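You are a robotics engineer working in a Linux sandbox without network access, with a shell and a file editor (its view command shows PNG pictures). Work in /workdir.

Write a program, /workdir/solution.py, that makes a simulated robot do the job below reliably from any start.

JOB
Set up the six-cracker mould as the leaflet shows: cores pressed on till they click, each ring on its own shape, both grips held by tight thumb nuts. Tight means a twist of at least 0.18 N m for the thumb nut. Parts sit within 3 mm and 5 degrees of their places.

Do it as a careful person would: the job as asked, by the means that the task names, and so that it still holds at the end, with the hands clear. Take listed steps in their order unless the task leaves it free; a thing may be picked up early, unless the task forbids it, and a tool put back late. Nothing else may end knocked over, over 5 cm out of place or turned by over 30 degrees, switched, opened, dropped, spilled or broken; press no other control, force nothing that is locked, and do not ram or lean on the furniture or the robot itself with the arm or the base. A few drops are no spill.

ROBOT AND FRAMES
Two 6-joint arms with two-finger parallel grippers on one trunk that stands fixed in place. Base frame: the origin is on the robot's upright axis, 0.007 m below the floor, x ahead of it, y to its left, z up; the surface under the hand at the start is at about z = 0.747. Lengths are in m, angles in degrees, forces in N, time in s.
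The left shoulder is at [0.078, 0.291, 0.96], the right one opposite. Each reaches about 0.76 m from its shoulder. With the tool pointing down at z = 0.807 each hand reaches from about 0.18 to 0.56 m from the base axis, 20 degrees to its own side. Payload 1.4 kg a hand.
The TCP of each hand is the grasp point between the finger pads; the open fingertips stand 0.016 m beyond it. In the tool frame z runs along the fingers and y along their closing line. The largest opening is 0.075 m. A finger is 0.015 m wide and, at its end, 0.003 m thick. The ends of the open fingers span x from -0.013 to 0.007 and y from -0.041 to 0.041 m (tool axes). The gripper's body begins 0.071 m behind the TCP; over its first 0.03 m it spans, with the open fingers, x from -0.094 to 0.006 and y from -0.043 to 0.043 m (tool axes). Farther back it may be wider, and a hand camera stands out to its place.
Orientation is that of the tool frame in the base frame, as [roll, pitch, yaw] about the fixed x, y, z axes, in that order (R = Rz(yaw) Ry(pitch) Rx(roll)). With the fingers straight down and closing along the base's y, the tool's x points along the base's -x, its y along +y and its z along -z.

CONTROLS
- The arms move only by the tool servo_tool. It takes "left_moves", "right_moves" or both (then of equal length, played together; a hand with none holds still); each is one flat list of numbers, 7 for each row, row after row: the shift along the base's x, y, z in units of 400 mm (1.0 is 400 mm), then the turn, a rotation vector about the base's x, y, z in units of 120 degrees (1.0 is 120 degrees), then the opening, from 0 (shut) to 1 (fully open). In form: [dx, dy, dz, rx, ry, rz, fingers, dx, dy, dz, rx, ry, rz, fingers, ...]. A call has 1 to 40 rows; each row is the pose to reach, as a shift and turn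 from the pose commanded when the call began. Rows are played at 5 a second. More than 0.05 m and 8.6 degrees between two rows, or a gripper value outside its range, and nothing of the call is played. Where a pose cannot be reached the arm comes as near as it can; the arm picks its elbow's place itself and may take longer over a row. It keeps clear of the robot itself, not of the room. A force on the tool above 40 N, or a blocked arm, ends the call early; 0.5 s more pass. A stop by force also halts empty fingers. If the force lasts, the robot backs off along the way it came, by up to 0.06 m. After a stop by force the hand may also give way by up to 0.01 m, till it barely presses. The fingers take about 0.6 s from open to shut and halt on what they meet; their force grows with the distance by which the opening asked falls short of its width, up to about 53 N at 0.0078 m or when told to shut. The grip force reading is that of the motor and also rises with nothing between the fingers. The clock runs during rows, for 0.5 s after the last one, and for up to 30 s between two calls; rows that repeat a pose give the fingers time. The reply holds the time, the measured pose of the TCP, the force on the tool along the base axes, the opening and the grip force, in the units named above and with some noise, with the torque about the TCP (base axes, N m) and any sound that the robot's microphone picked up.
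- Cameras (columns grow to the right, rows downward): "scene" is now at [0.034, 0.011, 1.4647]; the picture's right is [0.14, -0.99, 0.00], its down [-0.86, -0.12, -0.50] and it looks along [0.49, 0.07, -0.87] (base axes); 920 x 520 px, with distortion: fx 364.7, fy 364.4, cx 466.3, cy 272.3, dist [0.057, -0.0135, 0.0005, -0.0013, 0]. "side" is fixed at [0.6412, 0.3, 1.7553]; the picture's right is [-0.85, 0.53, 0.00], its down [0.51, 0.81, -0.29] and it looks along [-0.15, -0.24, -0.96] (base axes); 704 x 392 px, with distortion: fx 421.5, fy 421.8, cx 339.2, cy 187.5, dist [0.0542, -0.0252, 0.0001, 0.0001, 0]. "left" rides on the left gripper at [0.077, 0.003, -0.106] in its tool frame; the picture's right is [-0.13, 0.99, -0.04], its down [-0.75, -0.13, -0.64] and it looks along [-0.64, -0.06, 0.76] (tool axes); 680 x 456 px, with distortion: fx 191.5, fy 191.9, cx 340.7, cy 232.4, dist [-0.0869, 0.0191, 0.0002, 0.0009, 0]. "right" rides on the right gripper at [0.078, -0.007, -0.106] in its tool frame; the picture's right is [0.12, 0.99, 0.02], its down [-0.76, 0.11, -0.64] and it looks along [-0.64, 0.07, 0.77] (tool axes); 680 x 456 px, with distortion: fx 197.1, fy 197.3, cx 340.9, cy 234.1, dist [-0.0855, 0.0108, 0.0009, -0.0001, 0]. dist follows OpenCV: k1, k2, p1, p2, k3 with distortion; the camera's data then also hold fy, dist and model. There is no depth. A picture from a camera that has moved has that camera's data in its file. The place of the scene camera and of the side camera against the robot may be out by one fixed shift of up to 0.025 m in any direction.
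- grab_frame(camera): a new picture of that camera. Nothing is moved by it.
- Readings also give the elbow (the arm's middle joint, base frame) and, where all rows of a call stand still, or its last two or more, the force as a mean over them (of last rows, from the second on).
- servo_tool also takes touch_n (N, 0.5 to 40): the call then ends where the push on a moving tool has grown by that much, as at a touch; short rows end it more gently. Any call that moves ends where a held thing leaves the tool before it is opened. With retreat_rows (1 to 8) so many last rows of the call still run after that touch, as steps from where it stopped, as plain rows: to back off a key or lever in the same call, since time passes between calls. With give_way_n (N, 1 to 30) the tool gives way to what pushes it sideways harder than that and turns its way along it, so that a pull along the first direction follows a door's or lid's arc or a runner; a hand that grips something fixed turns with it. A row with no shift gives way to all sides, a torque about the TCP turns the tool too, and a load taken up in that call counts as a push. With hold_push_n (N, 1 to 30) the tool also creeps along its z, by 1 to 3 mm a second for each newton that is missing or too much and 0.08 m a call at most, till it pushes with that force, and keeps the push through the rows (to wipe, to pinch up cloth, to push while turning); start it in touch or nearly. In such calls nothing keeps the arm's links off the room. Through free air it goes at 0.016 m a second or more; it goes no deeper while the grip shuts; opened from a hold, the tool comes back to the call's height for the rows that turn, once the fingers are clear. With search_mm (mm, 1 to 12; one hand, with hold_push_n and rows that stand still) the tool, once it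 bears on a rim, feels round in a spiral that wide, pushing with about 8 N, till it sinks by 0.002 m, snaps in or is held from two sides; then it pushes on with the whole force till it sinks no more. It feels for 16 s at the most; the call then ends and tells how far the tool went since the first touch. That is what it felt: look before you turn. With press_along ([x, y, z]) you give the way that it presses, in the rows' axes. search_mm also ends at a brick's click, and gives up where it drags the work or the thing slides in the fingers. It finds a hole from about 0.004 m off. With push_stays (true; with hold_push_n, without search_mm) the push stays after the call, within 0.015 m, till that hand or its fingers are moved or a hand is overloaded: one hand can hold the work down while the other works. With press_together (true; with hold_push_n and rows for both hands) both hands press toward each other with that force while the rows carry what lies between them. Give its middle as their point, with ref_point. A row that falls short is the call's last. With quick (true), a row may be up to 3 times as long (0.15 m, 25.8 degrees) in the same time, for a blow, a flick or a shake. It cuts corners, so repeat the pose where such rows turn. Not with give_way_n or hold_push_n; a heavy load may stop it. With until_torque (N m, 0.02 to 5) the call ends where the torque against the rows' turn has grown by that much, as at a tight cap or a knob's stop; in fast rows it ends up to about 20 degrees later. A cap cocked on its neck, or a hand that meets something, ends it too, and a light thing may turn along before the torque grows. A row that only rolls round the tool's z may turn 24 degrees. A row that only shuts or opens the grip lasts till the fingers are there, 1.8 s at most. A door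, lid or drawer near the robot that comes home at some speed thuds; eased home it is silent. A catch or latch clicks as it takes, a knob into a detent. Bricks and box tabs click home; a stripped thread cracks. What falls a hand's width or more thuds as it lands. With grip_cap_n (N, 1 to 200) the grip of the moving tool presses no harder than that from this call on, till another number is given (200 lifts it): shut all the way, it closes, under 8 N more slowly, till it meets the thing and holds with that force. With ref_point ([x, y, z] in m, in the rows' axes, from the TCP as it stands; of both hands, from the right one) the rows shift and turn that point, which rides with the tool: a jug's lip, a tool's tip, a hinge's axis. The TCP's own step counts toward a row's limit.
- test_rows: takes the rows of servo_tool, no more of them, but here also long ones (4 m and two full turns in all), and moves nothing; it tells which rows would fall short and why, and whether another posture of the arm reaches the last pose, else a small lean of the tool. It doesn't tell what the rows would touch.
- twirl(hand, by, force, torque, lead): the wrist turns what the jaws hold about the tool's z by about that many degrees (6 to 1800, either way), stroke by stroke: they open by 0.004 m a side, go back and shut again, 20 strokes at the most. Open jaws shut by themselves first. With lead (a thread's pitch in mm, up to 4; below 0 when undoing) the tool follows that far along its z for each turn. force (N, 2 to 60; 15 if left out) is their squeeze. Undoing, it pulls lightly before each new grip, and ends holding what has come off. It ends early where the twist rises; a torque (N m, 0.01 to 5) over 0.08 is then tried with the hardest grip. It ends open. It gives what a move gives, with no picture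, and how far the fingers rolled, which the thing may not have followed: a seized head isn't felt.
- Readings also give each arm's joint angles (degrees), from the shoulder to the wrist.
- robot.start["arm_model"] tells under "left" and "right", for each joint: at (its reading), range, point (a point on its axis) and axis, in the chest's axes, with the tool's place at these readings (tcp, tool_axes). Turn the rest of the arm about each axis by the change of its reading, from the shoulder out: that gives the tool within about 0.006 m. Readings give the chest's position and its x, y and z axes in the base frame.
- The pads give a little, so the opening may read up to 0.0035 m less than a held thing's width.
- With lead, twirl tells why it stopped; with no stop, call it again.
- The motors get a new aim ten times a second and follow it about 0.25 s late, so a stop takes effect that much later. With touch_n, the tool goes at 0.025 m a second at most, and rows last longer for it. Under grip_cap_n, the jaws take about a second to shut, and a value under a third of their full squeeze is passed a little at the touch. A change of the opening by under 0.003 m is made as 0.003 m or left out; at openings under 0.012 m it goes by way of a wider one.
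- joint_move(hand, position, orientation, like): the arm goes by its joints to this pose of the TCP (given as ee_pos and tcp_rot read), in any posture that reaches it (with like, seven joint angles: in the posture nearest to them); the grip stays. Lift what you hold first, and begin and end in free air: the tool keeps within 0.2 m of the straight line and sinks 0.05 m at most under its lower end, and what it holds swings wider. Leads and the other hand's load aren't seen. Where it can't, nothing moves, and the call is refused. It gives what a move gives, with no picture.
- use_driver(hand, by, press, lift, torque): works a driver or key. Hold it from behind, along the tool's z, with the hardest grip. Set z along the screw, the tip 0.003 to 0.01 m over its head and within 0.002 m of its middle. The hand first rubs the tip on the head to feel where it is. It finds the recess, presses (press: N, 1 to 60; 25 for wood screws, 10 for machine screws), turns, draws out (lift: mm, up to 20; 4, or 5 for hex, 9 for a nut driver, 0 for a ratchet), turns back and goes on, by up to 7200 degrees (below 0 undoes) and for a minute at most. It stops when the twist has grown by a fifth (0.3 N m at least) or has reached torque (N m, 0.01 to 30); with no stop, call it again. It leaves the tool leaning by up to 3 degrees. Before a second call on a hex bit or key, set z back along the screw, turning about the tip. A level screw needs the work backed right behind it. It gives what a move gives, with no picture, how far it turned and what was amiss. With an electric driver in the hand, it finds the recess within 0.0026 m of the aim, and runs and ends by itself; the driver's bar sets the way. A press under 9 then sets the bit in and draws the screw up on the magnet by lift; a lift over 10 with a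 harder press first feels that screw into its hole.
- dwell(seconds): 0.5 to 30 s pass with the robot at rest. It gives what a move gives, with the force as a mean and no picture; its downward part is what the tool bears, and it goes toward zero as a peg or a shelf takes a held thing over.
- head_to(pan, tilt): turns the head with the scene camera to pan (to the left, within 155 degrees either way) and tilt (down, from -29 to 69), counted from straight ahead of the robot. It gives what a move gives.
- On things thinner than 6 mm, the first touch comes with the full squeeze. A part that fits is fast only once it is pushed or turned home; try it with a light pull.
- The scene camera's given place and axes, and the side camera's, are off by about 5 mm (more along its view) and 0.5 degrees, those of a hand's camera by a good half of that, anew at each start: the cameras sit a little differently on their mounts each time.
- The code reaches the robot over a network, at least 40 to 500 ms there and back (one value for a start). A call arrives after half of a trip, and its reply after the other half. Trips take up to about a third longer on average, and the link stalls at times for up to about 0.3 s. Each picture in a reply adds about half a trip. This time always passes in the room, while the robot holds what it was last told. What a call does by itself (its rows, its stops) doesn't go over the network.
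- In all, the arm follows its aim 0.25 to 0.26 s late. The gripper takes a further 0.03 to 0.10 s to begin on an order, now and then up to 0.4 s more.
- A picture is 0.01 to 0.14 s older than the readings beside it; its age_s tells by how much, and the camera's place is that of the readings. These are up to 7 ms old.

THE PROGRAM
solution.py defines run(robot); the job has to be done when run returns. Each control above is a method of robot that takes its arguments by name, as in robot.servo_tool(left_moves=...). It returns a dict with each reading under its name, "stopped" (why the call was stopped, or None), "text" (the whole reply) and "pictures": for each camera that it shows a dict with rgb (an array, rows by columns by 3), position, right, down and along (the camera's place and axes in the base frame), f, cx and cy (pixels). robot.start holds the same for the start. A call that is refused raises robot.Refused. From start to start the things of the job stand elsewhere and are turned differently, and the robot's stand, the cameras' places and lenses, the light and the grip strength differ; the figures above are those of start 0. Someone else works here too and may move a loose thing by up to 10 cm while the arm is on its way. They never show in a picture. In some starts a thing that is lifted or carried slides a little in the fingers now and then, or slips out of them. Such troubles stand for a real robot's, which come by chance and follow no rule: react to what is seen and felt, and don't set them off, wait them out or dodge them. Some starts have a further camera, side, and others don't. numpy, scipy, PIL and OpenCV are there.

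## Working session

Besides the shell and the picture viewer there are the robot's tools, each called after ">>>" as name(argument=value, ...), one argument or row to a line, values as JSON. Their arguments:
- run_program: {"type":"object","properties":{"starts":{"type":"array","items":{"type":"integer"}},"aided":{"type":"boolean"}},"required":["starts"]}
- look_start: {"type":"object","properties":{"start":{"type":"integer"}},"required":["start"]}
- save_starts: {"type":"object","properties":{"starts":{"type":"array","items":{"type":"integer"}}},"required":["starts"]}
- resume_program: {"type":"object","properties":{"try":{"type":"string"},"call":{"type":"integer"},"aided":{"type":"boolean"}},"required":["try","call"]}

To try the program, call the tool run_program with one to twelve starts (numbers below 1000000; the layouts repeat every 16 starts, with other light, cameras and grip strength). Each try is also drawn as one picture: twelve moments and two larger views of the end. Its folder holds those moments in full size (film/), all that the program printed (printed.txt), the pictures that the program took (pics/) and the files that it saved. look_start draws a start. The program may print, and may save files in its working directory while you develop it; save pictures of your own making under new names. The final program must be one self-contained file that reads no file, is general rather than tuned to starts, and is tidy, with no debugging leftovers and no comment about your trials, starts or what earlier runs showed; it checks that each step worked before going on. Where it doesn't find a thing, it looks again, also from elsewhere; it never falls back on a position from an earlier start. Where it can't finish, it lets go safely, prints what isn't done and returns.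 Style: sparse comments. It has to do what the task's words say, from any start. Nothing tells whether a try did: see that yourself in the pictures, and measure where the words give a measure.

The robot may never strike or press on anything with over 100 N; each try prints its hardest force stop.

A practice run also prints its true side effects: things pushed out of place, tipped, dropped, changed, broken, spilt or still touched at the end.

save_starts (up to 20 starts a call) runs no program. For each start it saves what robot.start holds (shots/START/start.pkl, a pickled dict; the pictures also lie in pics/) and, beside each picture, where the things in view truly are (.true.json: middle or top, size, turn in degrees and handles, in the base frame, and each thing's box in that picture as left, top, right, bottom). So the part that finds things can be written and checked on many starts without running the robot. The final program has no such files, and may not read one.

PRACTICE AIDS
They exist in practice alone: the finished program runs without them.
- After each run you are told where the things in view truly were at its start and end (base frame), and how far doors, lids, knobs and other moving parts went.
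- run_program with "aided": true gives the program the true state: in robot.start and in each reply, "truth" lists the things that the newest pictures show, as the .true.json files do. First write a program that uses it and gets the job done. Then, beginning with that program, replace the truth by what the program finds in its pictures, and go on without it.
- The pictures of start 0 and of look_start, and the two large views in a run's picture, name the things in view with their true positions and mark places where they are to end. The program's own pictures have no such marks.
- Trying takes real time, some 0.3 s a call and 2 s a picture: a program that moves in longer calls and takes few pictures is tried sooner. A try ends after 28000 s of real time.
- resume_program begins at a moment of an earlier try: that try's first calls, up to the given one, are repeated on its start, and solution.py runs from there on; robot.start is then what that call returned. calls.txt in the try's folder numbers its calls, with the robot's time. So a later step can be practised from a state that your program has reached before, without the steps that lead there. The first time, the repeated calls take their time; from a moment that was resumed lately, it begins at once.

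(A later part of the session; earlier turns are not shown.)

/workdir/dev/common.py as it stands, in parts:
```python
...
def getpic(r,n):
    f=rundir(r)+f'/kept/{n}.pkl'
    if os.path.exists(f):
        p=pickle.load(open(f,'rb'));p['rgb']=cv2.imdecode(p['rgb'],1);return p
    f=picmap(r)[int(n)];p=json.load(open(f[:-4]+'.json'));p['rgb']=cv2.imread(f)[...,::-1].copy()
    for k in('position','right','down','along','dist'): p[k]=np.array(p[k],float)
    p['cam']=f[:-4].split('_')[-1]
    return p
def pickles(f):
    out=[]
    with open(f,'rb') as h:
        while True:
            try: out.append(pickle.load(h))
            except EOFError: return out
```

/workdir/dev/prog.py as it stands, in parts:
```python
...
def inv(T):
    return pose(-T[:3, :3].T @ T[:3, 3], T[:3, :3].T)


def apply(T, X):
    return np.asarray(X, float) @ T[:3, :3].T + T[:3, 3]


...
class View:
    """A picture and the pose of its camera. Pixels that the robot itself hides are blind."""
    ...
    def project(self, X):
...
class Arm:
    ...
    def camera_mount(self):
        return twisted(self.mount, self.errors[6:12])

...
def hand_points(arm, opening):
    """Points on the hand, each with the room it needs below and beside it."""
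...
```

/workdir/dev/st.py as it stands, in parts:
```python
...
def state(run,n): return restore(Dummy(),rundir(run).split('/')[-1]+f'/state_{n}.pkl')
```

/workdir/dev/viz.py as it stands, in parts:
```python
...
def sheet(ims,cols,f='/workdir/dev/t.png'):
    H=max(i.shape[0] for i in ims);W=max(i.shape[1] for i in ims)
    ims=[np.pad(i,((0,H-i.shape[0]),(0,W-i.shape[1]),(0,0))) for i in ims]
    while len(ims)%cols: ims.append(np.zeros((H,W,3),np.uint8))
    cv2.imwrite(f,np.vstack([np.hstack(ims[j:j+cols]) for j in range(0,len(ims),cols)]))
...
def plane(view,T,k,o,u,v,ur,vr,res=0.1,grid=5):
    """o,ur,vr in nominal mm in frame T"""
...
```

```bash
cd /workdir && cat dev/src/i_handling.py dev/src/j_job.py dev/hooks.py dev/exp/full.py
```

```text
# ---------------------------------------------------------------- handling the parts

class Worker(Cell):
    """The single operations of the job. Each checks its result and raises Trouble if it failed."""

    def regrasp(self, move):
        """The planned grasp adapted to where the part is now seen, and the opening for it."""
        poses = grasps(move.part, move.part.T, move.lean)[0]
        costs, openings = Room(self.bench, move.part).rate(move.arm, poses, 2 * move.part.half_width)
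        turns = abs(wrap(np.array([azimuth_of(T) for T in poses]) - azimuth_of(move.pick)))
        costs = np.where(turns < rad(50), costs + 3 * turns, np.inf)
        if costs.min() == np.inf:
            raise Trouble(f"there is no room to take a {move.part.kind}")
        return poses[costs.argmin()], openings[costs.argmin()]

    def take(self, move):
        arm, part = move.arm, move.part
        arm.opening = FULL_GAP
        self.approach(arm, move.pick, 0.04, rad(3.5))
        first = arm.look()
        self.bench.align(first, part.middle)
        self.locate(part, [first], 0.007)
        T, opening = self.regrasp(move)
        for _ in range(3):
            arm.opening, middle = opening, part.middle
            arm.land(T, 0.04, free=True)
            self.locate(part, [first, arm.look()], 0.003)
            T = shifted(T, part.middle - middle)
            miss = apply(arm.tool, PINCH) - apply(T, PINCH)
            note('  landed', mm(miss @ rot_z(azimuth_of(T))), 'opening', mm(opening))  # dev
            if norm(miss) < 0.0035:
                break
            arm.rise(0.03)
        hold = pose((inv(arm.tool) @ part.T)[:3, 3] * [1, 0, 1], (inv(T) @ part.T)[:3, :3])
        arm.fingers(0)
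        if not arm.grips(part):
            raise Trouble(f"the fingers did not close on a {part.kind}")
        arm.held, arm.hold = part, hold
        arm.rise(0.04)
        self.check_hold(arm, arm.look(), 0.002, 0.0015)

    def check_hold(self, arm, view, level_sigma, height_sigma):
        """Fits the held part anew, for it may have slid in the fingers."""
        part = arm.held
        if not arm.grips(part):
            raise Trouble(f"a {part.kind} slipped out of the fingers")
        sigma = [level_sigma, 0.0003, height_sigma, 0.005, 0.04, 0.01]
        fit = Fit([view], part.shape, view.tool @ arm.hold, sigma, reaches=(8, 5, 3, 2), axes=rot_z(azimuth_of(view.tool)))
        snap(view, [(part.shape, fit.T)], f'held {fit.merit:.2f} {fit.count}')  # dev
        d = difference(fit.T, view.tool @ arm.hold).reshape(2, 3) @ rot_z(azimuth_of(view.tool)); note('  held', mm(d[0]), deg(d[1]).round(1), 'merit %.2f' % fit.merit, 'gap', mm(arm.gap - 2 * part.half_width))  # dev
        if fit.merit > 0.3:
            arm.hold = inv(view.tool) @ fit.T

    def let_go(self, arm):
        """Takes the load off the arm, opens as far as there is room and lifts the hand away."""
        part, arm.held = arm.held, None
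        arm.relax()
        arm.fingers(Room(self.bench, part).rate(arm, shifted(arm.tool, 0.004 * UP), arm.gap + 0.001)[1])
        arm.rise(0.035)

    def set_down(self, arm, place):
        part = arm.held
        self.approach(arm, place, 0.04)
        self.check_hold(arm, arm.look(), 0.001, 0.002)
        T = shifted(place, (self.bench.board[2, 3] - 0.003 - apply(place @ arm.hold, part.bulk)[:, 2].min()) * UP)
        arm.land(T, 0.04)
        arm.bear(arm.solve(T), 1.5)
        note('  set down', mm(difference(arm.tool, T)[:3]), 'tilt %.0f' % deg(tilt_of(part.T)))  # dev
        self.let_go(arm)
        part.settle(self.bench.board[2, 3])

    def plate_seen(self, view):
        """The plate's pose as it appears to a hand, with that arm's errors in it."""
        fit = self.bench.fit_plate(view, [0.004, 0.004, 0.004, 0.008, 0.008, 0.015], (12, 8, 5, 3, 2))
        if fit.count < 25 or fit.merit < 0.25:
            raise Trouble("the hand does not find the plate")
        return fit.T

    def insert(self, move):
        """Brings the held part onto its pin, pad or stud. Returns the joint angles at which it is home."""
        arm, part, seat = move.arm, move.part, move.seat

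        def sunk():
            view = arm.look()
            self.check_hold(arm, view, 0.0005, 0.002)
            off = inv(self.plate_seen(view) @ seat.place) @ view.tool @ arm.hold
            note('  sunk?', self.robot.n, mm(off[:3, 3]), 'tilt %.1f' % deg(tilt_of(off)))  # dev
            return off[2, 3] < min(0.45 * seat.entry, 0.005)

        T, plate = move.place, self.bench.plate
        self.approach(arm, T, seat.clear + 0.03)
        arm.sounds = []
        for aside in (0, 0, 0.003, -0.003):
            arm.land(shifted(T, (seat.clear + 0.01) * UP), 0.02, free=True)
            view = arm.look()
            self.check_hold(arm, view, 0.001, 0.002)
            plate = self.plate_seen(view)
            note('  plate seen', mm(difference(plate @ seat.place, self.bench.plate @ seat.place)))  # dev
            T = seat.hand_for(plate, T, arm.hold)
            home = arm.solve(shifted(T, aside * heading(azimuth_of(T))))
            arm.land(shifted(arm.true_pose(home), (seat.entry - 0.003) * UP), seat.clear - seat.entry + 0.025)
            arm.bear(home, 4)
            if not sunk():
                arm.feel_for_hole()
                note('  search', self.robot.last['stopped'], [l for l in self.robot.last['text'].splitlines() if 'since' in l])  # dev
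                home = arm.solve(shifted(arm.tool, (T[2, 3] - arm.tool[2, 3]) * UP))
                arm.bear(home, 4)
                if not sunk():
                    arm.relax()
                    arm.rise(0.03)
                    continue
            seat.part, part.seat = part, seat
            return home
        raise Trouble(f"the {seat} does not go on")

    def press(self, arm, seat, home):
        for force in (13, 20, 26, 31, 35):
            if arm.sounds or arm.bear(home, force, may_stop=True)["stopped"]:
                break
            note('  press', force, arm.sounds, self.robot.last[arm.name + '_contact_force'], mm(difference(arm.tool, arm.true_pose(home))[:3]))  # dev
        seat.done = any("snap" in sound or "click" in sound for sound in arm.sounds)
        arm.bear(home, 0)

    def press_again(self, seat):
        """Takes hold of a core that is on its pin and presses it once more."""
        move = Planner(self.bench, self.hands, seat.part).to_seat([seat])
        if move.cost == np.inf:
            raise Trouble(f"the {seat} is out of reach")
        arm = move.arm
        arm.opening = 2 * seat.part.half_width + 0.02
        self.approach(arm, move.place, 0.035)
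        T = self.plate_seen(arm.look()) @ inv(self.bench.plate) @ move.place
        arm.land(T)
        arm.fingers(0)
        arm.sounds = []
        if arm.grips(seat.part):
            self.press(arm, seat, arm.solve(T))
            low = arm.tool[2, 3]
            arm.bear(arm.solve(T), -4)
            seat.done |= arm.tool[2, 3] < low + 0.004
            arm.bear(arm.solve(T), 3)
        else:
            seat.vacate()
        self.let_go(arm)

    def confirm(self, arm, seat):
        """Looks whether a part that the hand has left sits as it should."""
        view = arm.look()
        part, place = seat.part, self.plate_seen(view) @ seat.place
        fit = Fit([view], part.shape, place, [0.0007, 0.0007, 0.003, 0.05, 0.05, 0.03], self.bench.solids(part), (6, 4, 2))
        off = inv(place) @ fit.T
        snap(view, [(part.shape, fit.T)], f'seated {fit.merit:.2f}')  # dev
        note('  confirm', seat, mm(off[:3, 3]), 'tilt %.1f merit %.2f' % (deg(tilt_of(off)), fit.merit))  # dev
        part.T = self.bench.plate @ seat.place

    def put_in(self, move):
        arm, seat = move.arm, move.seat
        home = self.insert(move)
        if seat.kind == "core":
            self.press(arm, seat, home)
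        self.let_go(arm)
        self.confirm(arm, seat)
        seat.done |= seat.kind not in ("core", "nut")

    def tighten(self, seat):
        """Runs a nut down its stud, stroke by stroke, and twists it tight."""
        nut = seat.part
        pinch = seat.place[:3, 3] + nut.pinch + (0.002 - self.bench.k * NUT_TRAVEL) * UP
        arm, lean, azimuths = Planner(self.bench, self.hands, nut).stroke(apply(self.bench.plate, pinch))
        note('tighten', seat, arm.name, deg(lean).round(), deg(azimuths[[0, -1]]).round())  # dev
        opening = arm.opening = 2 * nut.half_width + 0.014
        self.approach(arm, hand_pose(apply(self.bench.plate, pinch), azimuths[0], lean), 0.035)
        point = apply(self.plate_seen(arm.look()), pinch)
        arm.land(hand_pose(point, azimuths[0], lean))
        turned_by = 0.0
        for _ in range(60):
            arm.fingers(0, 40)
            note('  grip', self.robot.n, mm(apply(arm.tool, PINCH) - point), mm(arm.gap), 'twist', arm.twist)  # dev
            if not arm.grips(nut):
                seat.vacate()
                raise Trouble(f"the {seat} has left its stud")
            poses = hand_pose(point, azimuths, lean)
            stopped = servo({arm: arm.tracing(poses, 2)}, may_stop=True, until_torque=0.15)["stopped"]
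            rest = azimuths[wrap(azimuths - azimuth_of(arm.tool)) > 0]
            turned_by += azimuths[0] - rest.min(initial=azimuths[0])
            note('  stroke', self.robot.n, deg(turned_by).round(), mm(apply(arm.tool, PINCH) - point), 'twist', arm.twist, stopped)  # dev
            if stopped or turned_by > rad(9 * 360):
                if self.twist_tight(arm, point, lean, azimuths, opening):
                    seat.done = True
                    break
                rest = azimuths[wrap(azimuths - azimuth_of(arm.tool)) > 0]
            if turned_by > rad(9 * 360):
                break
            self.swing_back(arm, point, lean, azimuths[0], opening)
        self.let_go(arm)
        self.confirm(arm, seat)
        if not seat.done:
            raise Trouble(f"the {seat} does not get tight")

    def swing_back(self, arm, point, lean, azimuth, opening):
        """Opens, and turns the hand about a nut to a new azimuth."""
        arm.relax(opening)
        turn = wrap(azimuth - azimuth_of(arm.tool))
        shares = np.linspace(0, 1, int(abs(turn) / rad(7)) + 3)
        heights = 0.005 * np.minimum(3 * np.sin(np.pi * shares), 1)[:, None]
        servo({arm: arm.tracing(hand_pose(point + heights * UP, azimuth + (shares - 1) * turn, lean))})

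    def twist_tight(self, arm, point, lean, azimuths, opening):
        """Turns on in small steps until the twist is well over the one asked for; tells whether it got there."""
        start = min(azimuths.mean() + rad(25), azimuths[0])
        self.swing_back(arm, point, lean, start, opening)
        arm.fingers(0)
        twists = []
        for azimuth in np.arange(start, max(start - rad(70), azimuths[-1]), -rad(3)):
            servo({arm: arm.tracing(hand_pose(point, azimuth - rad([0, 3]), lean))})
            twists.append(arm.twist)
            if np.mean(twists[-2:]) > FIRM_TWIST:
                break
        note('  twists', np.array(twists), arm.sounds)  # dev
        return np.mean(twists[-2:]) > FIRM_TWIST

    def slide_plate(self, distances, height, width):
        """Both hands pinch what stands at the plate's near corners and lead it along its x through these distances."""
        bench, yaw = self.bench, yaw_of(self.bench.plate)
        if len(self.hands) < 2:
            raise Trouble("the plate is out of one hand's reach")
        holds, room = {}, Room(bench)
        for arm in self.hands:
            poses = bench.plate @ hand_pose(bench.k * np.array([-DOWEL_X, -arm.side * STUD_Y, height]), 0, LEANS)
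            costs, openings = room.rate(arm, poses, bench.k * width)
            for distance in distances:
                costs[arm.spare(shifted(poses, (distance + 0.015) * heading(yaw))) < 0] += 10
            best = (costs + lean_cost(LEANS - rad(25))).argmin()
            if costs[best] == np.inf:
                raise Trouble("there is no room to take the plate")
            arm.opening = openings[best]
            self.approach(arm, poses[best], 0.035, alone=False)
            holds[arm] = self.plate_seen(arm.look()) @ inv(bench.plate) @ poses[best]
            arm.land(holds[arm])
            arm.fingers(0)
            note('slide', arm.name, deg(LEANS[best]).round(), mm(arm.gap))  # dev
            if abs(arm.gap - bench.k * width) > 0.003:
                raise Trouble("the fingers did not close on the plate")
        told = np.zeros(2)
        for distance in distances:
            for _ in range(4):
                short = distance - np.array([(arm.tool - T)[:3, 3] @ heading(yaw) for arm, T in holds.items()])
                note('  short', mm(short), 'told', mm(told))  # dev
                if abs(short).max() < 0.003:
                    break
                goal = np.clip(told + short, distance - 0.035, distance + 0.035)
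                steps, told = np.linspace(told, goal, int(abs(short).max() / 0.004) + 3).T, goal
                servo({arm: [arm.leading(T, s, distance, heading(yaw)) for s in own] for (arm, T), own in zip(holds.items(), steps)})
        servo({arm: np.linspace(arm.aim, arm.q, 4) for arm in holds})
        bench.move_plate(shifted(bench.plate, (distance - short.mean()) * heading(yaw)))
        for arm in holds:
            self.let_go(arm)

    def hook(self, ring):
        """Reaches into a ring that is too far to be taken and draws it nearer."""
        bench, room = self.bench, Room(self.bench, ring)
        arm = min(self.hands, key=lambda hand: hand.distance(ring.middle))
        bearing = arm.bearing(ring.middle)
        x, y, _ = apply(inv(bench.board), ring.middle)
        side = bench.board_half[1] - 0.055
        end = apply(bench.board, [x + 0.6 - arm.distance(ring.middle), np.clip(y, -side, side), 0.010])
        short, lean, roll = (a.ravel() for a in np.meshgrid((0.003, 0.007, 0.011), rad(np.arange(45, 66, 2.5)), rad(np.arange(-90, 91, 30))))
        tips = np.linspace(ring.middle - short[:, None] * heading(bearing), end, 20)
        poses = hand_pose(tips, bearing, lean, roll) @ pose([0, 0, -0.007])
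        costs = room.rate(arm, poses[::3], -FULL_GAP)[0].max(0) + 60 * short + 4 * lean + 0.3 * abs(roll)
        if costs.min() == np.inf:
            raise Trouble(f"a {ring.kind} ring is out of reach")
        i = costs.argmin(); note('hook', ring.kind, arm.name, 'distance %.3f' % arm.distance(ring.middle), mm(short[i]), deg(lean[i]).round(), deg(roll[i]).round())  # dev
        poses, arm.opening = poses[:, costs.argmin()], FULL_GAP
        self.approach(arm, poses[0], 0, rad(6))
        view, seen = arm.look(), ring.middle
        self.locate(ring, [view], 0.015)
        poses = shifted(poses, np.linspace(ring.middle - seen, 0, len(poses)) @ np.outer(heading(bearing + np.pi / 2), heading(bearing + np.pi / 2)))
        arm.fingers(0)
        arm.land(poses[0], 0.025)
        note('  hooked', mm(difference(arm.tool, poses[0])[:3])); snap(arm.look(), [(ring.shape, ring.T)], 'hook')  # dev
        servo({arm: arm.tracing(poses)})
        note('  drawn', mm(difference(arm.tool, poses[-1])[:3])); snap(arm.look(), [(ring.shape, pose(end))], 'hook')  # dev
        arm.rise(0.035)
        ring.verified = False

    def recover(self):
        """Puts down what a hand still holds and lifts the hands off the work."""
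        for arm in self.arms:
            arm.read(self.robot.dwell(seconds=0.5))
            part = arm.held
            if part and not part.seat and arm.grips(part):
                arm.relax()
                arm.rise(0.03)
                place = Planner(self.bench, self.hands, part).put_aside(arm)
                if place is not None:
                    self.set_down(arm, place)
            if self.bench and arm.tool[2, 3] < self.bench.plate[2, 3] + 0.05:
                self.let_go(arm)
            arm.held = None


# ---------------------------------------------------------------- the job

EASY_REACH = 0.645
MAX_TROUBLES = 30


class Job(Worker):
    """Decides what to do next."""

    drawn = 0.0

    def within_reach(self, seat, draw=0.0):
        point = apply(self.bench.plate, seat.place[:3, 3] - [draw, 0, 0])
        return min(arm.distance(point) for arm in self.hands) < EASY_REACH

    def deliver(self, part, seats):
        """Brings a part into one of the seats by as many moves as that needs; with no seats, just out of the way."""
        for _ in range(5):
            if not part.inspected:
                self.inspect(part)
            planner = Planner(self.bench, self.hands, part)
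            move = planner.to_seat(seats) if part.upright else NO_MOVE
            if move.cost > 5:
                detour = planner.to_spot(seats)
                move = cheapest([move, detour._replace(cost=detour.cost + 1.5)])
            note('MOVE', self.robot.n, part.kind, mm(part.middle), 'tilt %.0f' % deg(tilt_of(part.T)), 'cost %.1f' % move.cost, move.cost < np.inf and (move.arm.name, int(round(deg(move.lean))), int(deg(azimuth_of(move.pick))), str(move.seat), mm(move.place[:3, 3]).tolist(), int(deg(azimuth_of(move.place))), int(180 - deg(tilt_of(move.place)))))  # dev
            if move.cost == np.inf:
                return False
            self.take(move)
            if move.seat:
                self.put_in(move)
                return True
            self.set_down(move.arm, move.place)
            if not seats:
                return True
        raise Trouble(f"a {part.kind} does not get to its place")

    def draw_plate(self):
        """Clears the way for the plate and draws it up until all its seats are within reach."""
        bench = self.bench
        for part in sorted(bench.loose, key=lambda p: p.failures):
            if part.kind != "grip" and part.failures < 3 and (bench.in_lane(part.middle, part) or bench.on_brink(part)):
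                self.busy = part
                if self.deliver(part, []):
                    return
        self.slide_plate([-bench.draw - 0.022, -bench.draw], 0.005, 0.006)
        self.drawn, bench.draw = self.drawn + bench.draw, 0.0

    def advance(self, step):
        """Does one thing towards a step of the leaflet."""
        bench = self.bench
        for seat in step:
            if seat.part and not seat.done:
                self.busy = seat.part
                return self.tighten(seat) if seat.kind == "nut" else self.press_again(seat)
        seats = [seat for seat in step if not seat.part and (self.within_reach(seat) or not bench.draw)]
        if not seats:
            return self.draw_plate()
        parts = [part for part in bench.loose if any(seat.kind == part.kind for seat in seats)]
        parts.sort(key=lambda p: (p.failures, not bench.on_brink(p), p.lying, self.nearest_hand(p.middle).distance(p.middle)))
        for part in parts:
            self.busy = part
            if self.deliver(part, [seat for seat in seats if seat.kind == part.kind]):
                return None
        for part in parts:
            self.busy = part
            if part.kind in SIDES and self.nearest_hand(part.middle).distance(part.middle) > 0.63:
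                return self.hook(part)
            for other in sorted(bench.loose, key=lambda p: norm(p.middle - part.middle))[1:3]:
                if self.deliver(other, []):
                    return None
        if not parts:
            bench.phantoms = []
            self.sweep()
        raise Trouble(f"no part for the {seats[0]} can be had")

    def attempt(self, action, *arguments):
        self.busy = None
        try:
            action(*arguments)
        except (Trouble, self.robot.Refused) as trouble:
            print(f"trying again: {trouble}")
            note('TROUBLE', self.robot.n, trouble, [f.name for f in _tb.extract_tb(trouble.__traceback__)][1:])  # dev
            self.troubles += 1
            if self.busy:
                self.busy.failures += 1
            if self.troubles > MAX_TROUBLES:
                raise
            self.attempt(self.recover)

    def prepare(self):
        self.troubles = 0
        while not self.bench:
            self.attempt(self.get_bearings)
        self.attempt(self.sweep)
        draws = [d for d in np.arange(0, 0.12, 0.005) if all(self.within_reach(seat, d) for seat in self.bench.seats)]
        self.bench.draw = min(draws, default=0.12)
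        note('k %.3f draw %.3f' % (self.bench.k, self.bench.draw))  # dev

    def assemble(self):
        for step in self.bench.steps:
            while not all(seat.done for seat in step):
                self.attempt(self.survey)
                save(self, ' '.join(str(int(sum(s.done for s in st))) for st in self.bench.steps))  # dev
                self.attempt(self.advance, step)
        if self.drawn > 0.02:
            self.attempt(self.survey)
            self.attempt(self.slide_plate, [self.drawn], 0.008, 0.036)
        self.attempt(self.survey)
# ======== dev only
import pickle as _pk, os as _os, time as _time, traceback as _tb
np.set_printoptions(precision=4, suppress=True, linewidth=170)
class Logged:
    def __init__(s, r, pics=False):
        _R[0] = s; s._pics = pics; s._r = r; s.start = r.start; s.Refused = r.Refused; s.n = 0; s.truth = r.start.get('truth'); s.last = r.start
        s._f = open('log.pkl', 'wb'); _pk.dump((0, 'start', {}, {a: b for a, b in r.start.items() if a != 'pictures'}), s._f)
    def __getattr__(s, name):
        def call(**k):
            s.n += 1
            try: r = getattr(s._r, name)(**k)
            except s.Refused as e:
                _pk.dump((s.n, name, k, {'refused': str(e)}), s._f); s._f.flush(); raise
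            if r.get('truth'): s.truth = r['truth']
            if s._pics and name == 'grab_frame':
                p = dict(r['pictures'][k['camera']]); p['rgb'] = cv2.imencode('.png', np.asarray(p['rgb'], np.uint8))[1]; p['cam'] = k['camera']
                _os.makedirs('kept', exist_ok=True); _pk.dump(p, open(f'kept/{s.n}.pkl', 'wb'))
            if 'left_ee_pos' in r: s.last = r
            _pk.dump((s.n, name, k, {a: b for a, b in r.items() if a != 'pictures'}), s._f); s._f.flush()
            return r
        return call
def note(*a):
    with open('notes.txt', 'a') as f: print(*a, file=f)
def keep(name, x):
    with open(name + '.pkl', 'ab') as f: _pk.dump(x, f)
class _P(_pk.Pickler):
    def persistent_id(s, o):
        if isinstance(o, Logged): return '#robot'
        if isinstance(o, type) and globals().get(o.__name__) is o and o.__module__ == Logged.__module__: return o.__name__
    def reducer_override(s, o):
        if type(o).__module__ == Logged.__module__ and globals().get(type(o).__name__) is type(o):
            import copyreg; return copyreg._reconstructor, (type(o), object, None), o.__dict__
        return NotImplemented
def save(job, label=''):
    r = job.robot; r.dwell(seconds=0.5)
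    with open(f'state_{r.n}.pkl', 'wb') as f: _P(f).dump(job)
    note('STATE', r.n, label)
def restore(robot, path):
    class U(_pk.Unpickler):
        def persistent_load(s, i): return robot if i == '#robot' else globals()[i]
    robot.n = int(path.split('_')[-1][:-4])
    return U(open('/workdir/runs/' + path, 'rb')).load()
def mm(x): return (np.array(x) * 1e3).round(1)
_R = [None]
def snap(view, items, label, half=None):
    try:
        pts = [view.project(apply(T, outline(view, shape, T, gap=2.0)[0])) for shape, T in items]
        al = np.vstack(pts); H, W = view.blind.shape; al = al[(al[:, 0] > 0) & (al[:, 0] < W) & (al[:, 1] > 0) & (al[:, 1] < H)]
        c = (al.min(0) + al.max(0)) / 2 if len(al) else np.array([W, H]) / 2
        h = int(half or (max(np.ptp(al, axis=0).max() * 0.55 + 15, 36) if len(al) else 200)); S = 480 if half else 240
        x0, y0 = int(c[0]) - h, int(c[1]) - h; k = S / (2 * h)
        im = np.pad(view.rgb[..., ::-1].astype(np.uint8), ((600, 600), (600, 600), (0, 0)))[y0 + 600:y0 + 2 * h + 600, x0 + 600:x0 + 2 * h + 600]
        im = cv2.resize(im, (S, S), interpolation=cv2.INTER_CUBIC)
        for u in (al - [x0, y0] + .5) * k - .5: cv2.circle(im, tuple((u * 16).astype(int)), 8, (255, 255, 0), -1, cv2.LINE_AA, 4)
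        n = _R[0].n; cv2.putText(im, f'{n} {label}', (3, 14), 0, 0.45, (0, 255, 0), 1, cv2.LINE_AA)
        _os.makedirs('snaps', exist_ok=True); i = len(_os.listdir('snaps'))
        cv2.imwrite(f'snaps/{i:04d}_{n}_{label.split()[0]}.jpg', im, [cv2.IMWRITE_JPEG_QUALITY, 88])
    except Exception as e: note('snap failed', e)
_KIND = {'mould core': 'core', 'thumb nut': 'nut', 'wooden grip': 'grip', 'round ring': 'yellow', 'square ring': 'green', 'six-sided ring': 'pink'}
def audit(cell):
    T = [t for t in cell.robot.truth or [] if t['name'] in _KIND]; B = cell.bench; pairs = []
    for t in T:
        c = [p for p in B.parts if p.kind == _KIND[t['name']]]
        if c: pairs.append((t, min(c, key=lambda p: norm(p.middle - t['centre']))))
    if not pairs: return
    d = np.median([p.middle - t['centre'] for t, p in pairs], 0); out = []; used = []
    for t in T:
        c = [p for p in B.parts if p.kind == _KIND[t['name']] and p not in used and norm(p.middle - d - t['centre']) < 0.014]
        if c: used.append(min(c, key=lambda p: norm(p.middle - d - t['centre'])))
        else: out.append(f"MISSED {_KIND[t['name']]} {t['centre']} t{t['tilt']}")
    out += [f'EXTRA {p.kind} {p.middle.round(3)}' for p in B.loose if p not in used]
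    if out: note('audit', cell.robot.n, '; '.join(out))
MAX_TROUBLES = 8
def run(robot):
    robot = Logged(robot, pics=True); t0 = _time.time()
    try:
        if '@ARG': job = restore(robot, '@ARG'); job.troubles = 0
        else: job = Job(robot); job.prepare()
        job.assemble()
    except Exception: note(_tb.format_exc()); print(_tb.format_exc()[-600:])
    note('END calls', robot.n, 't', robot.last.get('t'), 'real %.0f cpu %.0f' % (_time.time() - t0, _time.process_time()), 'not done:', [str(s) for s in job.bench.seats if not s.done])
```

```bash
cd /workdir && cat dev/exp/hand.py dev/viz.py dev/common.py dev/sn.py dev/lg.py dev/build.py dev/st.py dev/ed.py; ls runs/028_start0 runs/028_start0/kept
```

```text
def run(robot):
    robot = Logged(robot, pics=True); job = restore(robot, '027_start0/state_59.pkl'); a = job.arms[0]
    robot.head_to(pan=15, tilt=25); out = []
    for j6, op in ((20, .075), (-20, .075), (70, .075), (-70, .075), (-70, 0.03), (70, 0.03)):
        a.opening = op; a.swing(np.r_[rad([10, -10, 70, 30, -70, j6])])
        p = robot.grab_frame(camera='scene')['pictures']['scene']; out.append((robot.n, job.head_error @ camera_pose(p), a.tool, a.gap))
    keep('hand', out)
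from common import *
import prog as P
def campose(p):
    u,_,v=np.linalg.svd(np.array([p['right'],p['down'],p['along']]).T);return P.pose(p['position'],u@v)
def draw(view,items,box=None,k=2,label=''):
    im=view.rgb[...,::-1].astype(np.uint8).copy()
    b=cv2.Canny((view.blind*255).astype(np.uint8),50,100)>0;im[b]=(255,128,0)
    if box is None: box=(0,0,im.shape[1],im.shape[0])
    x0,y0,x1,y1=map(int,box);im=np.pad(im,((600,600),(600,600),(0,0)))[y0+600:y1+600,x0+600:x1+600]
    im=cv2.resize(im,None,fx=k,fy=k,interpolation=cv2.INTER_CUBIC)
    for shape,T,*c in items:
        X,o,_=P.outline(view,shape,T,gap=1.5)
        for u in (view.project(P.apply(T,X))-[x0,y0]+.5)*k-.5:
            if abs(u).max()<5000: cv2.circle(im,tuple((u*16).astype(int)),10,c[0] if c else (255,255,0),-1,cv2.LINE_AA,4)
    cv2.putText(im,str(label),(4,16),0,0.5,(0,255,0),2)
    return im
def around(view,p,w,h=None):
    c=np.clip(view.project(np.array(p,float)),-200,1000);h=h or w;return(int(c[0])-w,int(c[1])-h,int(c[0])+w,int(c[1])+h)
def sheet(ims,cols,f='/workdir/dev/t.png'):
    H=max(i.shape[0] for i in ims);W=max(i.shape[1] for i in ims)
    ims=[np.pad(i,((0,H-i.shape[0]),(0,W-i.shape[1]),(0,0))) for i in ims]
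    while len(ims)%cols: ims.append(np.zeros((H,W,3),np.uint8))
    cv2.imwrite(f,np.vstack([np.hstack(ims[j:j+cols]) for j in range(0,len(ims),cols)]))
CC={'white':(255,255,255),'board':(90,130,160),'table':(160,90,40),'green':(0,200,0),'pink':(200,80,255),'yellow':(0,255,255),'brown':(0,0,170)}
def classes(view):
    return np.clip(sum(view.likeness(c)[...,None]*np.array(v) for c,v in CC.items()),0,255).astype(np.uint8)
def plane(view,T,k,o,u,v,ur,vr,res=0.1,grid=5):
    """o,ur,vr in nominal mm in frame T"""
    us=np.arange(ur[0],ur[1],res);vs=np.arange(vr[1],vr[0],-res)
    X=(np.array(o)+us[None,:,None]*np.array(u)+vs[:,None,None]*np.array(v))*k/1000
    uv=view.project(P.apply(T,X)).astype(np.float32)
    im=cv2.remap(view.rgb[...,::-1].copy(),uv[...,0],uv[...,1],cv2.INTER_CUBIC);im=np.clip(im*200/np.percentile(im,95),0,255).astype(np.uint8)
    for a in range(int(np.ceil(ur[0]/grid))*grid,int(ur[1]),grid):
        for b in range(int(np.ceil(vr[0]/grid))*grid,int(vr[1]),grid):
            c=(int(round((a-ur[0])/res)),int(round((vr[1]-b)/res)));cv2.circle(im,c,2 if a%(2*grid)==0 and b%(2*grid)==0 else 1,(0,0,255),-1)
            if a%(2*grid)==0: cv2.putText(im,str(a),(c[0]-8,10),0,.35,(255,255,0))
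            if b%(2*grid)==0: cv2.putText(im,str(b),(0,c[1]+4),0,.35,(255,255,0))
    return im
import pickle,json,glob,numpy as np,cv2
np.set_printoptions(precision=4,suppress=True,linewidth=160)
def load(s): return pickle.load(open(f'/workdir/shots/{s}/start.pkl','rb'))
def truth(s):
    th={}
    for f in glob.glob(f'/workdir/shots/{s}/pics/*.true.json'):
        for t in json.load(open(f))['things']: th[(t['name'],tuple(t['centre']))]=t
    return [th[k] for k in sorted(th)]
def proj(p,X):
    R=np.array([p['right'],p['down'],p['along']]);c=(X-np.array(p['position']))@R.T
    x=c[...,0]/c[...,2];y=c[...,1]/c[...,2];k1,k2,p1,p2,k3=p['dist'];r=x*x+y*y;g=1+k1*r+k2*r*r+k3*r**3
    return np.stack([p['f']*(x*g+2*p1*x*y+p2*(r+2*x*x))+p['cx'],p['fy']*(y*g+p1*(r+2*y*y)+2*p2*x*y)+p['cy']],-1)
def ortho(p,z,x0,x1,y0,y1,res):
    xs=np.arange(x1,x0,-res);ys=np.arange(y1,y0,-res)
    X,Y=np.meshgrid(xs,ys,indexing='ij')
    uv=proj(p,np.stack([X,Y,np.full_like(X,z)],-1)).astype(np.float32)
    return cv2.remap(p['rgb'],uv[...,0],uv[...,1],cv2.INTER_CUBIC)
import os
def rundir(r):
    a=str(r).split('_');return sorted(glob.glob(f'/workdir/runs/{int(a[0]):03d}_start'+(a[1] if len(a)>1 else '*')))[0]
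def picmap(r):
    run=rundir(r);fs=[f for f in sorted(glob.glob(run+'/pics/*.png'),key=lambda f:int(os.path.basename(f).split('_')[0])) if not os.path.basename(f).startswith('000')]
    ns=[int(l.split()[0]) for l in open(run+'/calls.txt') if 'grab_frame' in l]
    return dict(zip(ns[len(ns)-len(fs):],fs))
def getpic(r,n):
    f=rundir(r)+f'/kept/{n}.pkl'
    if os.path.exists(f):
        p=pickle.load(open(f,'rb'));p['rgb']=cv2.imdecode(p['rgb'],1);return p
    f=picmap(r)[int(n)];p=json.load(open(f[:-4]+'.json'));p['rgb']=cv2.imread(f)[...,::-1].copy()
    for k in('position','right','down','along','dist'): p[k]=np.array(p[k],float)
    p['cam']=f[:-4].split('_')[-1]
    return p
def pickles(f):
    out=[]
    with open(f,'rb') as h:
        while True:
            try: out.append(pickle.load(h))
            except EOFError: return out
# sn.py RUN lo hi [labels,] [cols] -> dev/t.png
from common import *
import sys
run=rundir(sys.argv[1]);lo,hi=int(sys.argv[2]),int(sys.argv[3]);labs=sys.argv[4].split(',') if len(sys.argv)>4 and sys.argv[4]!='-' else None;cols=int(sys.argv[5]) if len(sys.argv)>5 else 6
ims=[]
for f in sorted(glob.glob(run+'/snaps/*.jpg')):
    _,n,l=os.path.basename(f)[:-4].split('_')
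    if lo<=int(n)<=hi and (l in labs if labs else l not in('survey','sweep')): ims.append(cv2.imread(f))
ims=ims[:48];S=max(i.shape[0] for i in ims);ims=[cv2.resize(i,(S,S)) for i in ims];cols=min(cols,len(ims))
while len(ims)%cols: ims.append(np.zeros((S,S,3),np.uint8))
cv2.imwrite('/workdir/dev/t.png',np.vstack([np.hstack(ims[j:j+cols]) for j in range(0,len(ims),cols)]))
from common import *
import sys
L=pickles(rundir(sys.argv[1])+'/log.pkl');a=sys.argv[2];lo,hi=int(sys.argv[3]),int(sys.argv[4])
for n,name,k,r in L:
    if lo<=n<=hi:
        if a+'_ee_pos' not in r: print(n,name,k.get('camera'),r.get('refused',''));continue
        print(n,name[:6],len(k.get(a+'_moves',[]))//7,r['t'],r[a+'_ee_pos'],np.delete(r[a+'_joint angles'],2),r[a+'_contact_force'],r[a+'_torque'],r[a+'_finger_gap'],(r['stopped'] or '')[:60],[l for l in r['text'].splitlines() if l.startswith('heard')])
import glob,sys,os
src=''.join(open(f).read() for f in sorted(glob.glob('/workdir/dev/src/*.py')))
open('/workdir/dev/prog.py','w').write(src+'\ndef note(*a): pass\ndef mm(x): return (np.array(x)*1e3).round(1)\ndef snap(*a,**k): pass\n')
if len(sys.argv)>1:
    if sys.argv[1]=='final': open('/workdir/solution.py','w').write(''.join(l for l in src.splitlines(True) if not l.rstrip().endswith('# dev')))
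    else: open('/workdir/solution.py','w').write(src+'\n\n'+open('/workdir/dev/hooks.py').read()+'\n\n'+open(f'/workdir/dev/exp/{sys.argv[1]}.py').read().replace('@ARG',(sys.argv+[''])[2]))
import sys; sys.path.insert(0,'/workdir/dev')
import types
src=open('/workdir/dev/prog.py').read()+'\n'+open('/workdir/dev/hooks.py').read()
exec(compile(src,'prog','exec'),globals())
from common import rundir,pickles,getpic
class Dummy:
    Refused=Exception
def state(run,n): return restore(Dummy(),rundir(run).split('/')[-1]+f'/state_{n}.pkl')
def sub(f,a,b,n=1):
    f='/workdir/dev/src/'+f+'.py'; s=open(f).read(); assert a in s,(f,a); assert n!=1 or s.count(a)==1,('many',f,a); open(f,'w').write(s.replace(a,b))
def between(f,a,z,b):
    f='/workdir/dev/src/'+f+'.py'; s=open(f).read(); i=s.index(a); j=s.index(z,i) if z else len(s); open(f,'w').write(s[:i]+b+s[j:])
runs/028_start0:
calls.txt
film
film.png
hand.pkl
kept
log.pkl
pics
printed.txt
solution.py

runs/028_start0/kept:
62.pkl
64.pkl
66.pkl
68.pkl
70.pkl
72.pkl
```

```bash
cd /workdir && cat > dev/hd.py <<'EOF'
from st import *
import viz
out=pickles('/workdir/runs/028_start0/hand.pkl')[0]
job=state('27_0',59);a=job.arms[0]
ims=[]
for n,C,T,gap in out:
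    v=View(getpic('28_0',n),C,job.palette)
    c=v.project(apply(T,[-0.02,0,-0.06]));h=130
    im=np.pad(v.rgb[...,::-1].astype(np.uint8),((300,300),(300,300),(0,0)))
    x0,y0=int(c[0])-h,int(c[1])-h
    im=cv2.resize(im[y0+300:y0+300+2*h,x0+300:x0+300+2*h],None,fx=2,fy=2,interpolation=cv2.INTER_CUBIC)
    im=np.clip((im/255.)**0.6*255,0,255).astype(np.uint8)
    for u in (v.project(apply(T,hand_points(a,gap)[:,:3]))-[x0,y0]+.5)*2-.5: cv2.circle(im,tuple(u.astype(int)),1,(0,255,255),-1)
    print(n,apply(inv(T),v.eye),gap)
    ims.append(im)
viz.sheet(ims,3)
EOF
python3 dev/build.py; python3 dev/hd.py
```

```text
62 [-0.0615 -0.3171  0.0218] 0.0751
64 [-0.2579 -0.2306  0.0232] 0.0751
66 [ 0.1845 -0.2158  0.0238] 0.0751
68 [-0.3572  0.0183  0.0235] 0.0751
70 [-0.3575  0.0192  0.0238] 0.0303
72 [ 0.183  -0.2165  0.0242] 0.0303
```

View /workdir/dev/t.png

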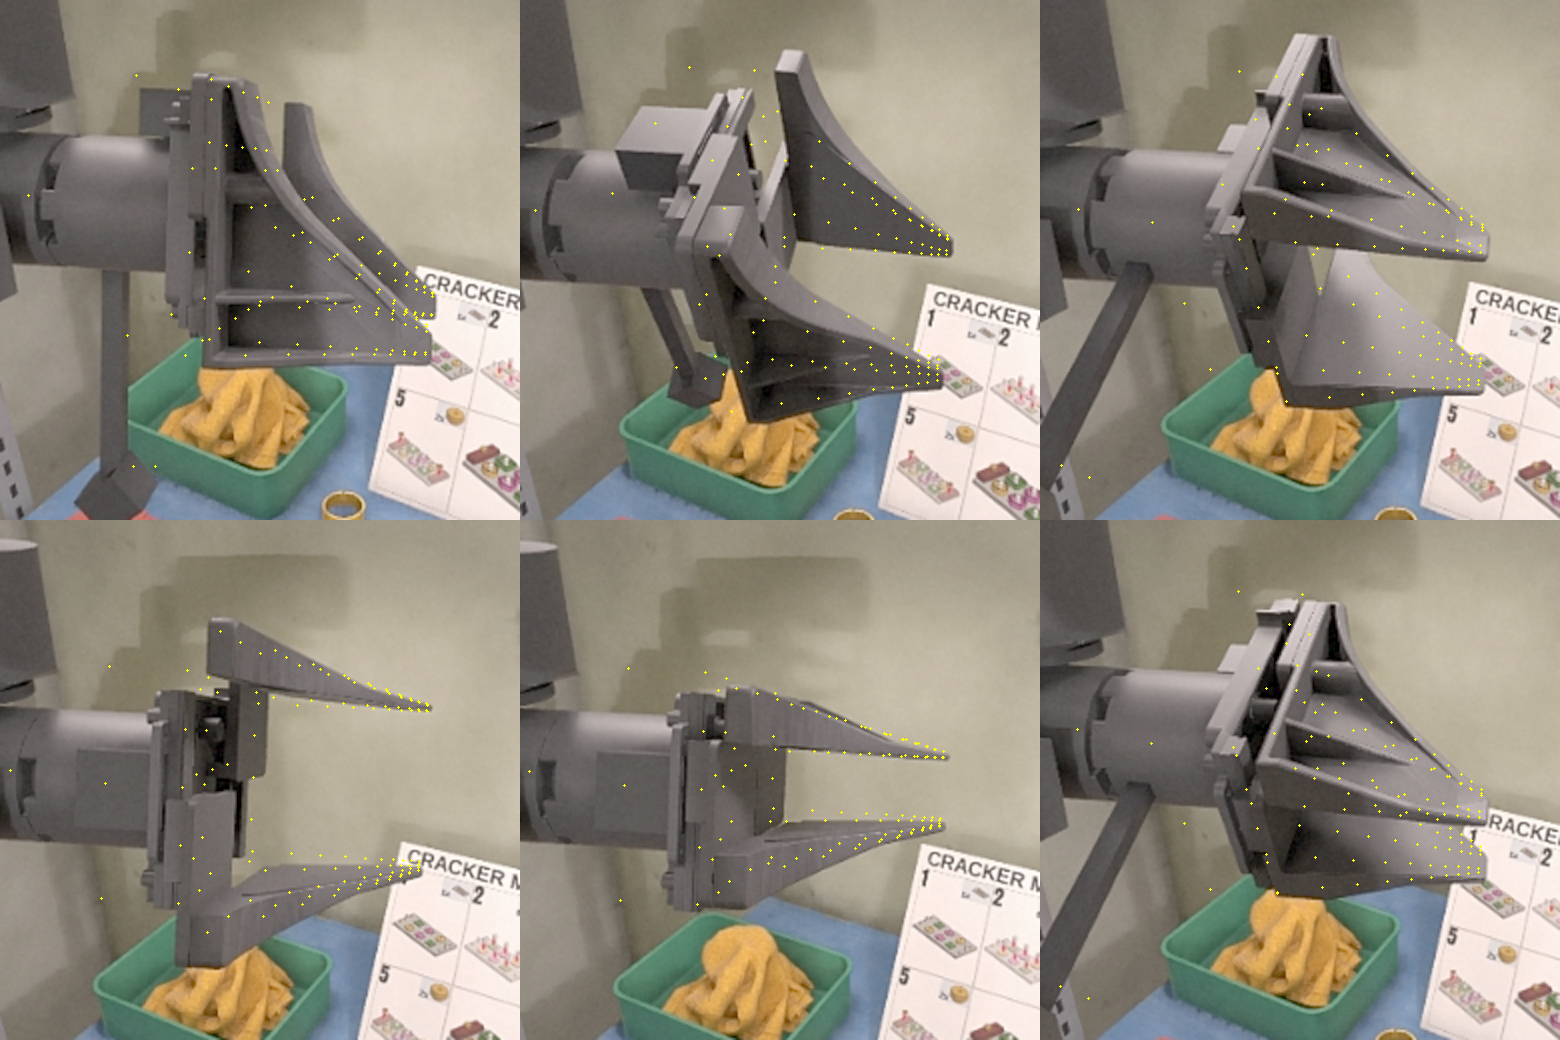

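```bash
cd /workdir && cat > dev/hd2.py <<'EOF'
from st import *
import viz
out=pickles('/workdir/runs/028_start0/hand.pkl')[0]
job=state('27_0',59);a=job.arms[0]
ims=[]
for i,y in ((0,-37.5),(1,37.5)):
    n,C,T,gap=out[i]
    v=View(getpic('28_0',n),C,job.palette)
    ims.append(viz.plane(v,T,1,(0,y,0),(0,0,1),(-1,0,0),(-130,30),(-20,115),res=0.22,grid=5))
n,C,T,gap=out[3];v=View(getpic('28_0',n),C,job.palette)
ims.append(viz.plane(v,T,1,(-94,0,0),(0,0,1),(0,1,0),(-130,30),(-68,67),res=0.22,grid=5))
n,C,T,gap=out[0];v=View(getpic('28_0',n),C,job.palette)
ims.append(viz.plane(v,T,1,(0,0,0),(0,0,1),(-1,0,0),(-180,-20),(-115,20),res=0.22,grid=5))
print(a.mount[:3,3],a.camera_mount[:3,3])
viz.sheet(ims,2)
EOF
python3 dev/hd2.py
```

```text
[ 0.0763  0.0038 -0.1056] [ 0.0752  0.0034 -0.1039]
```

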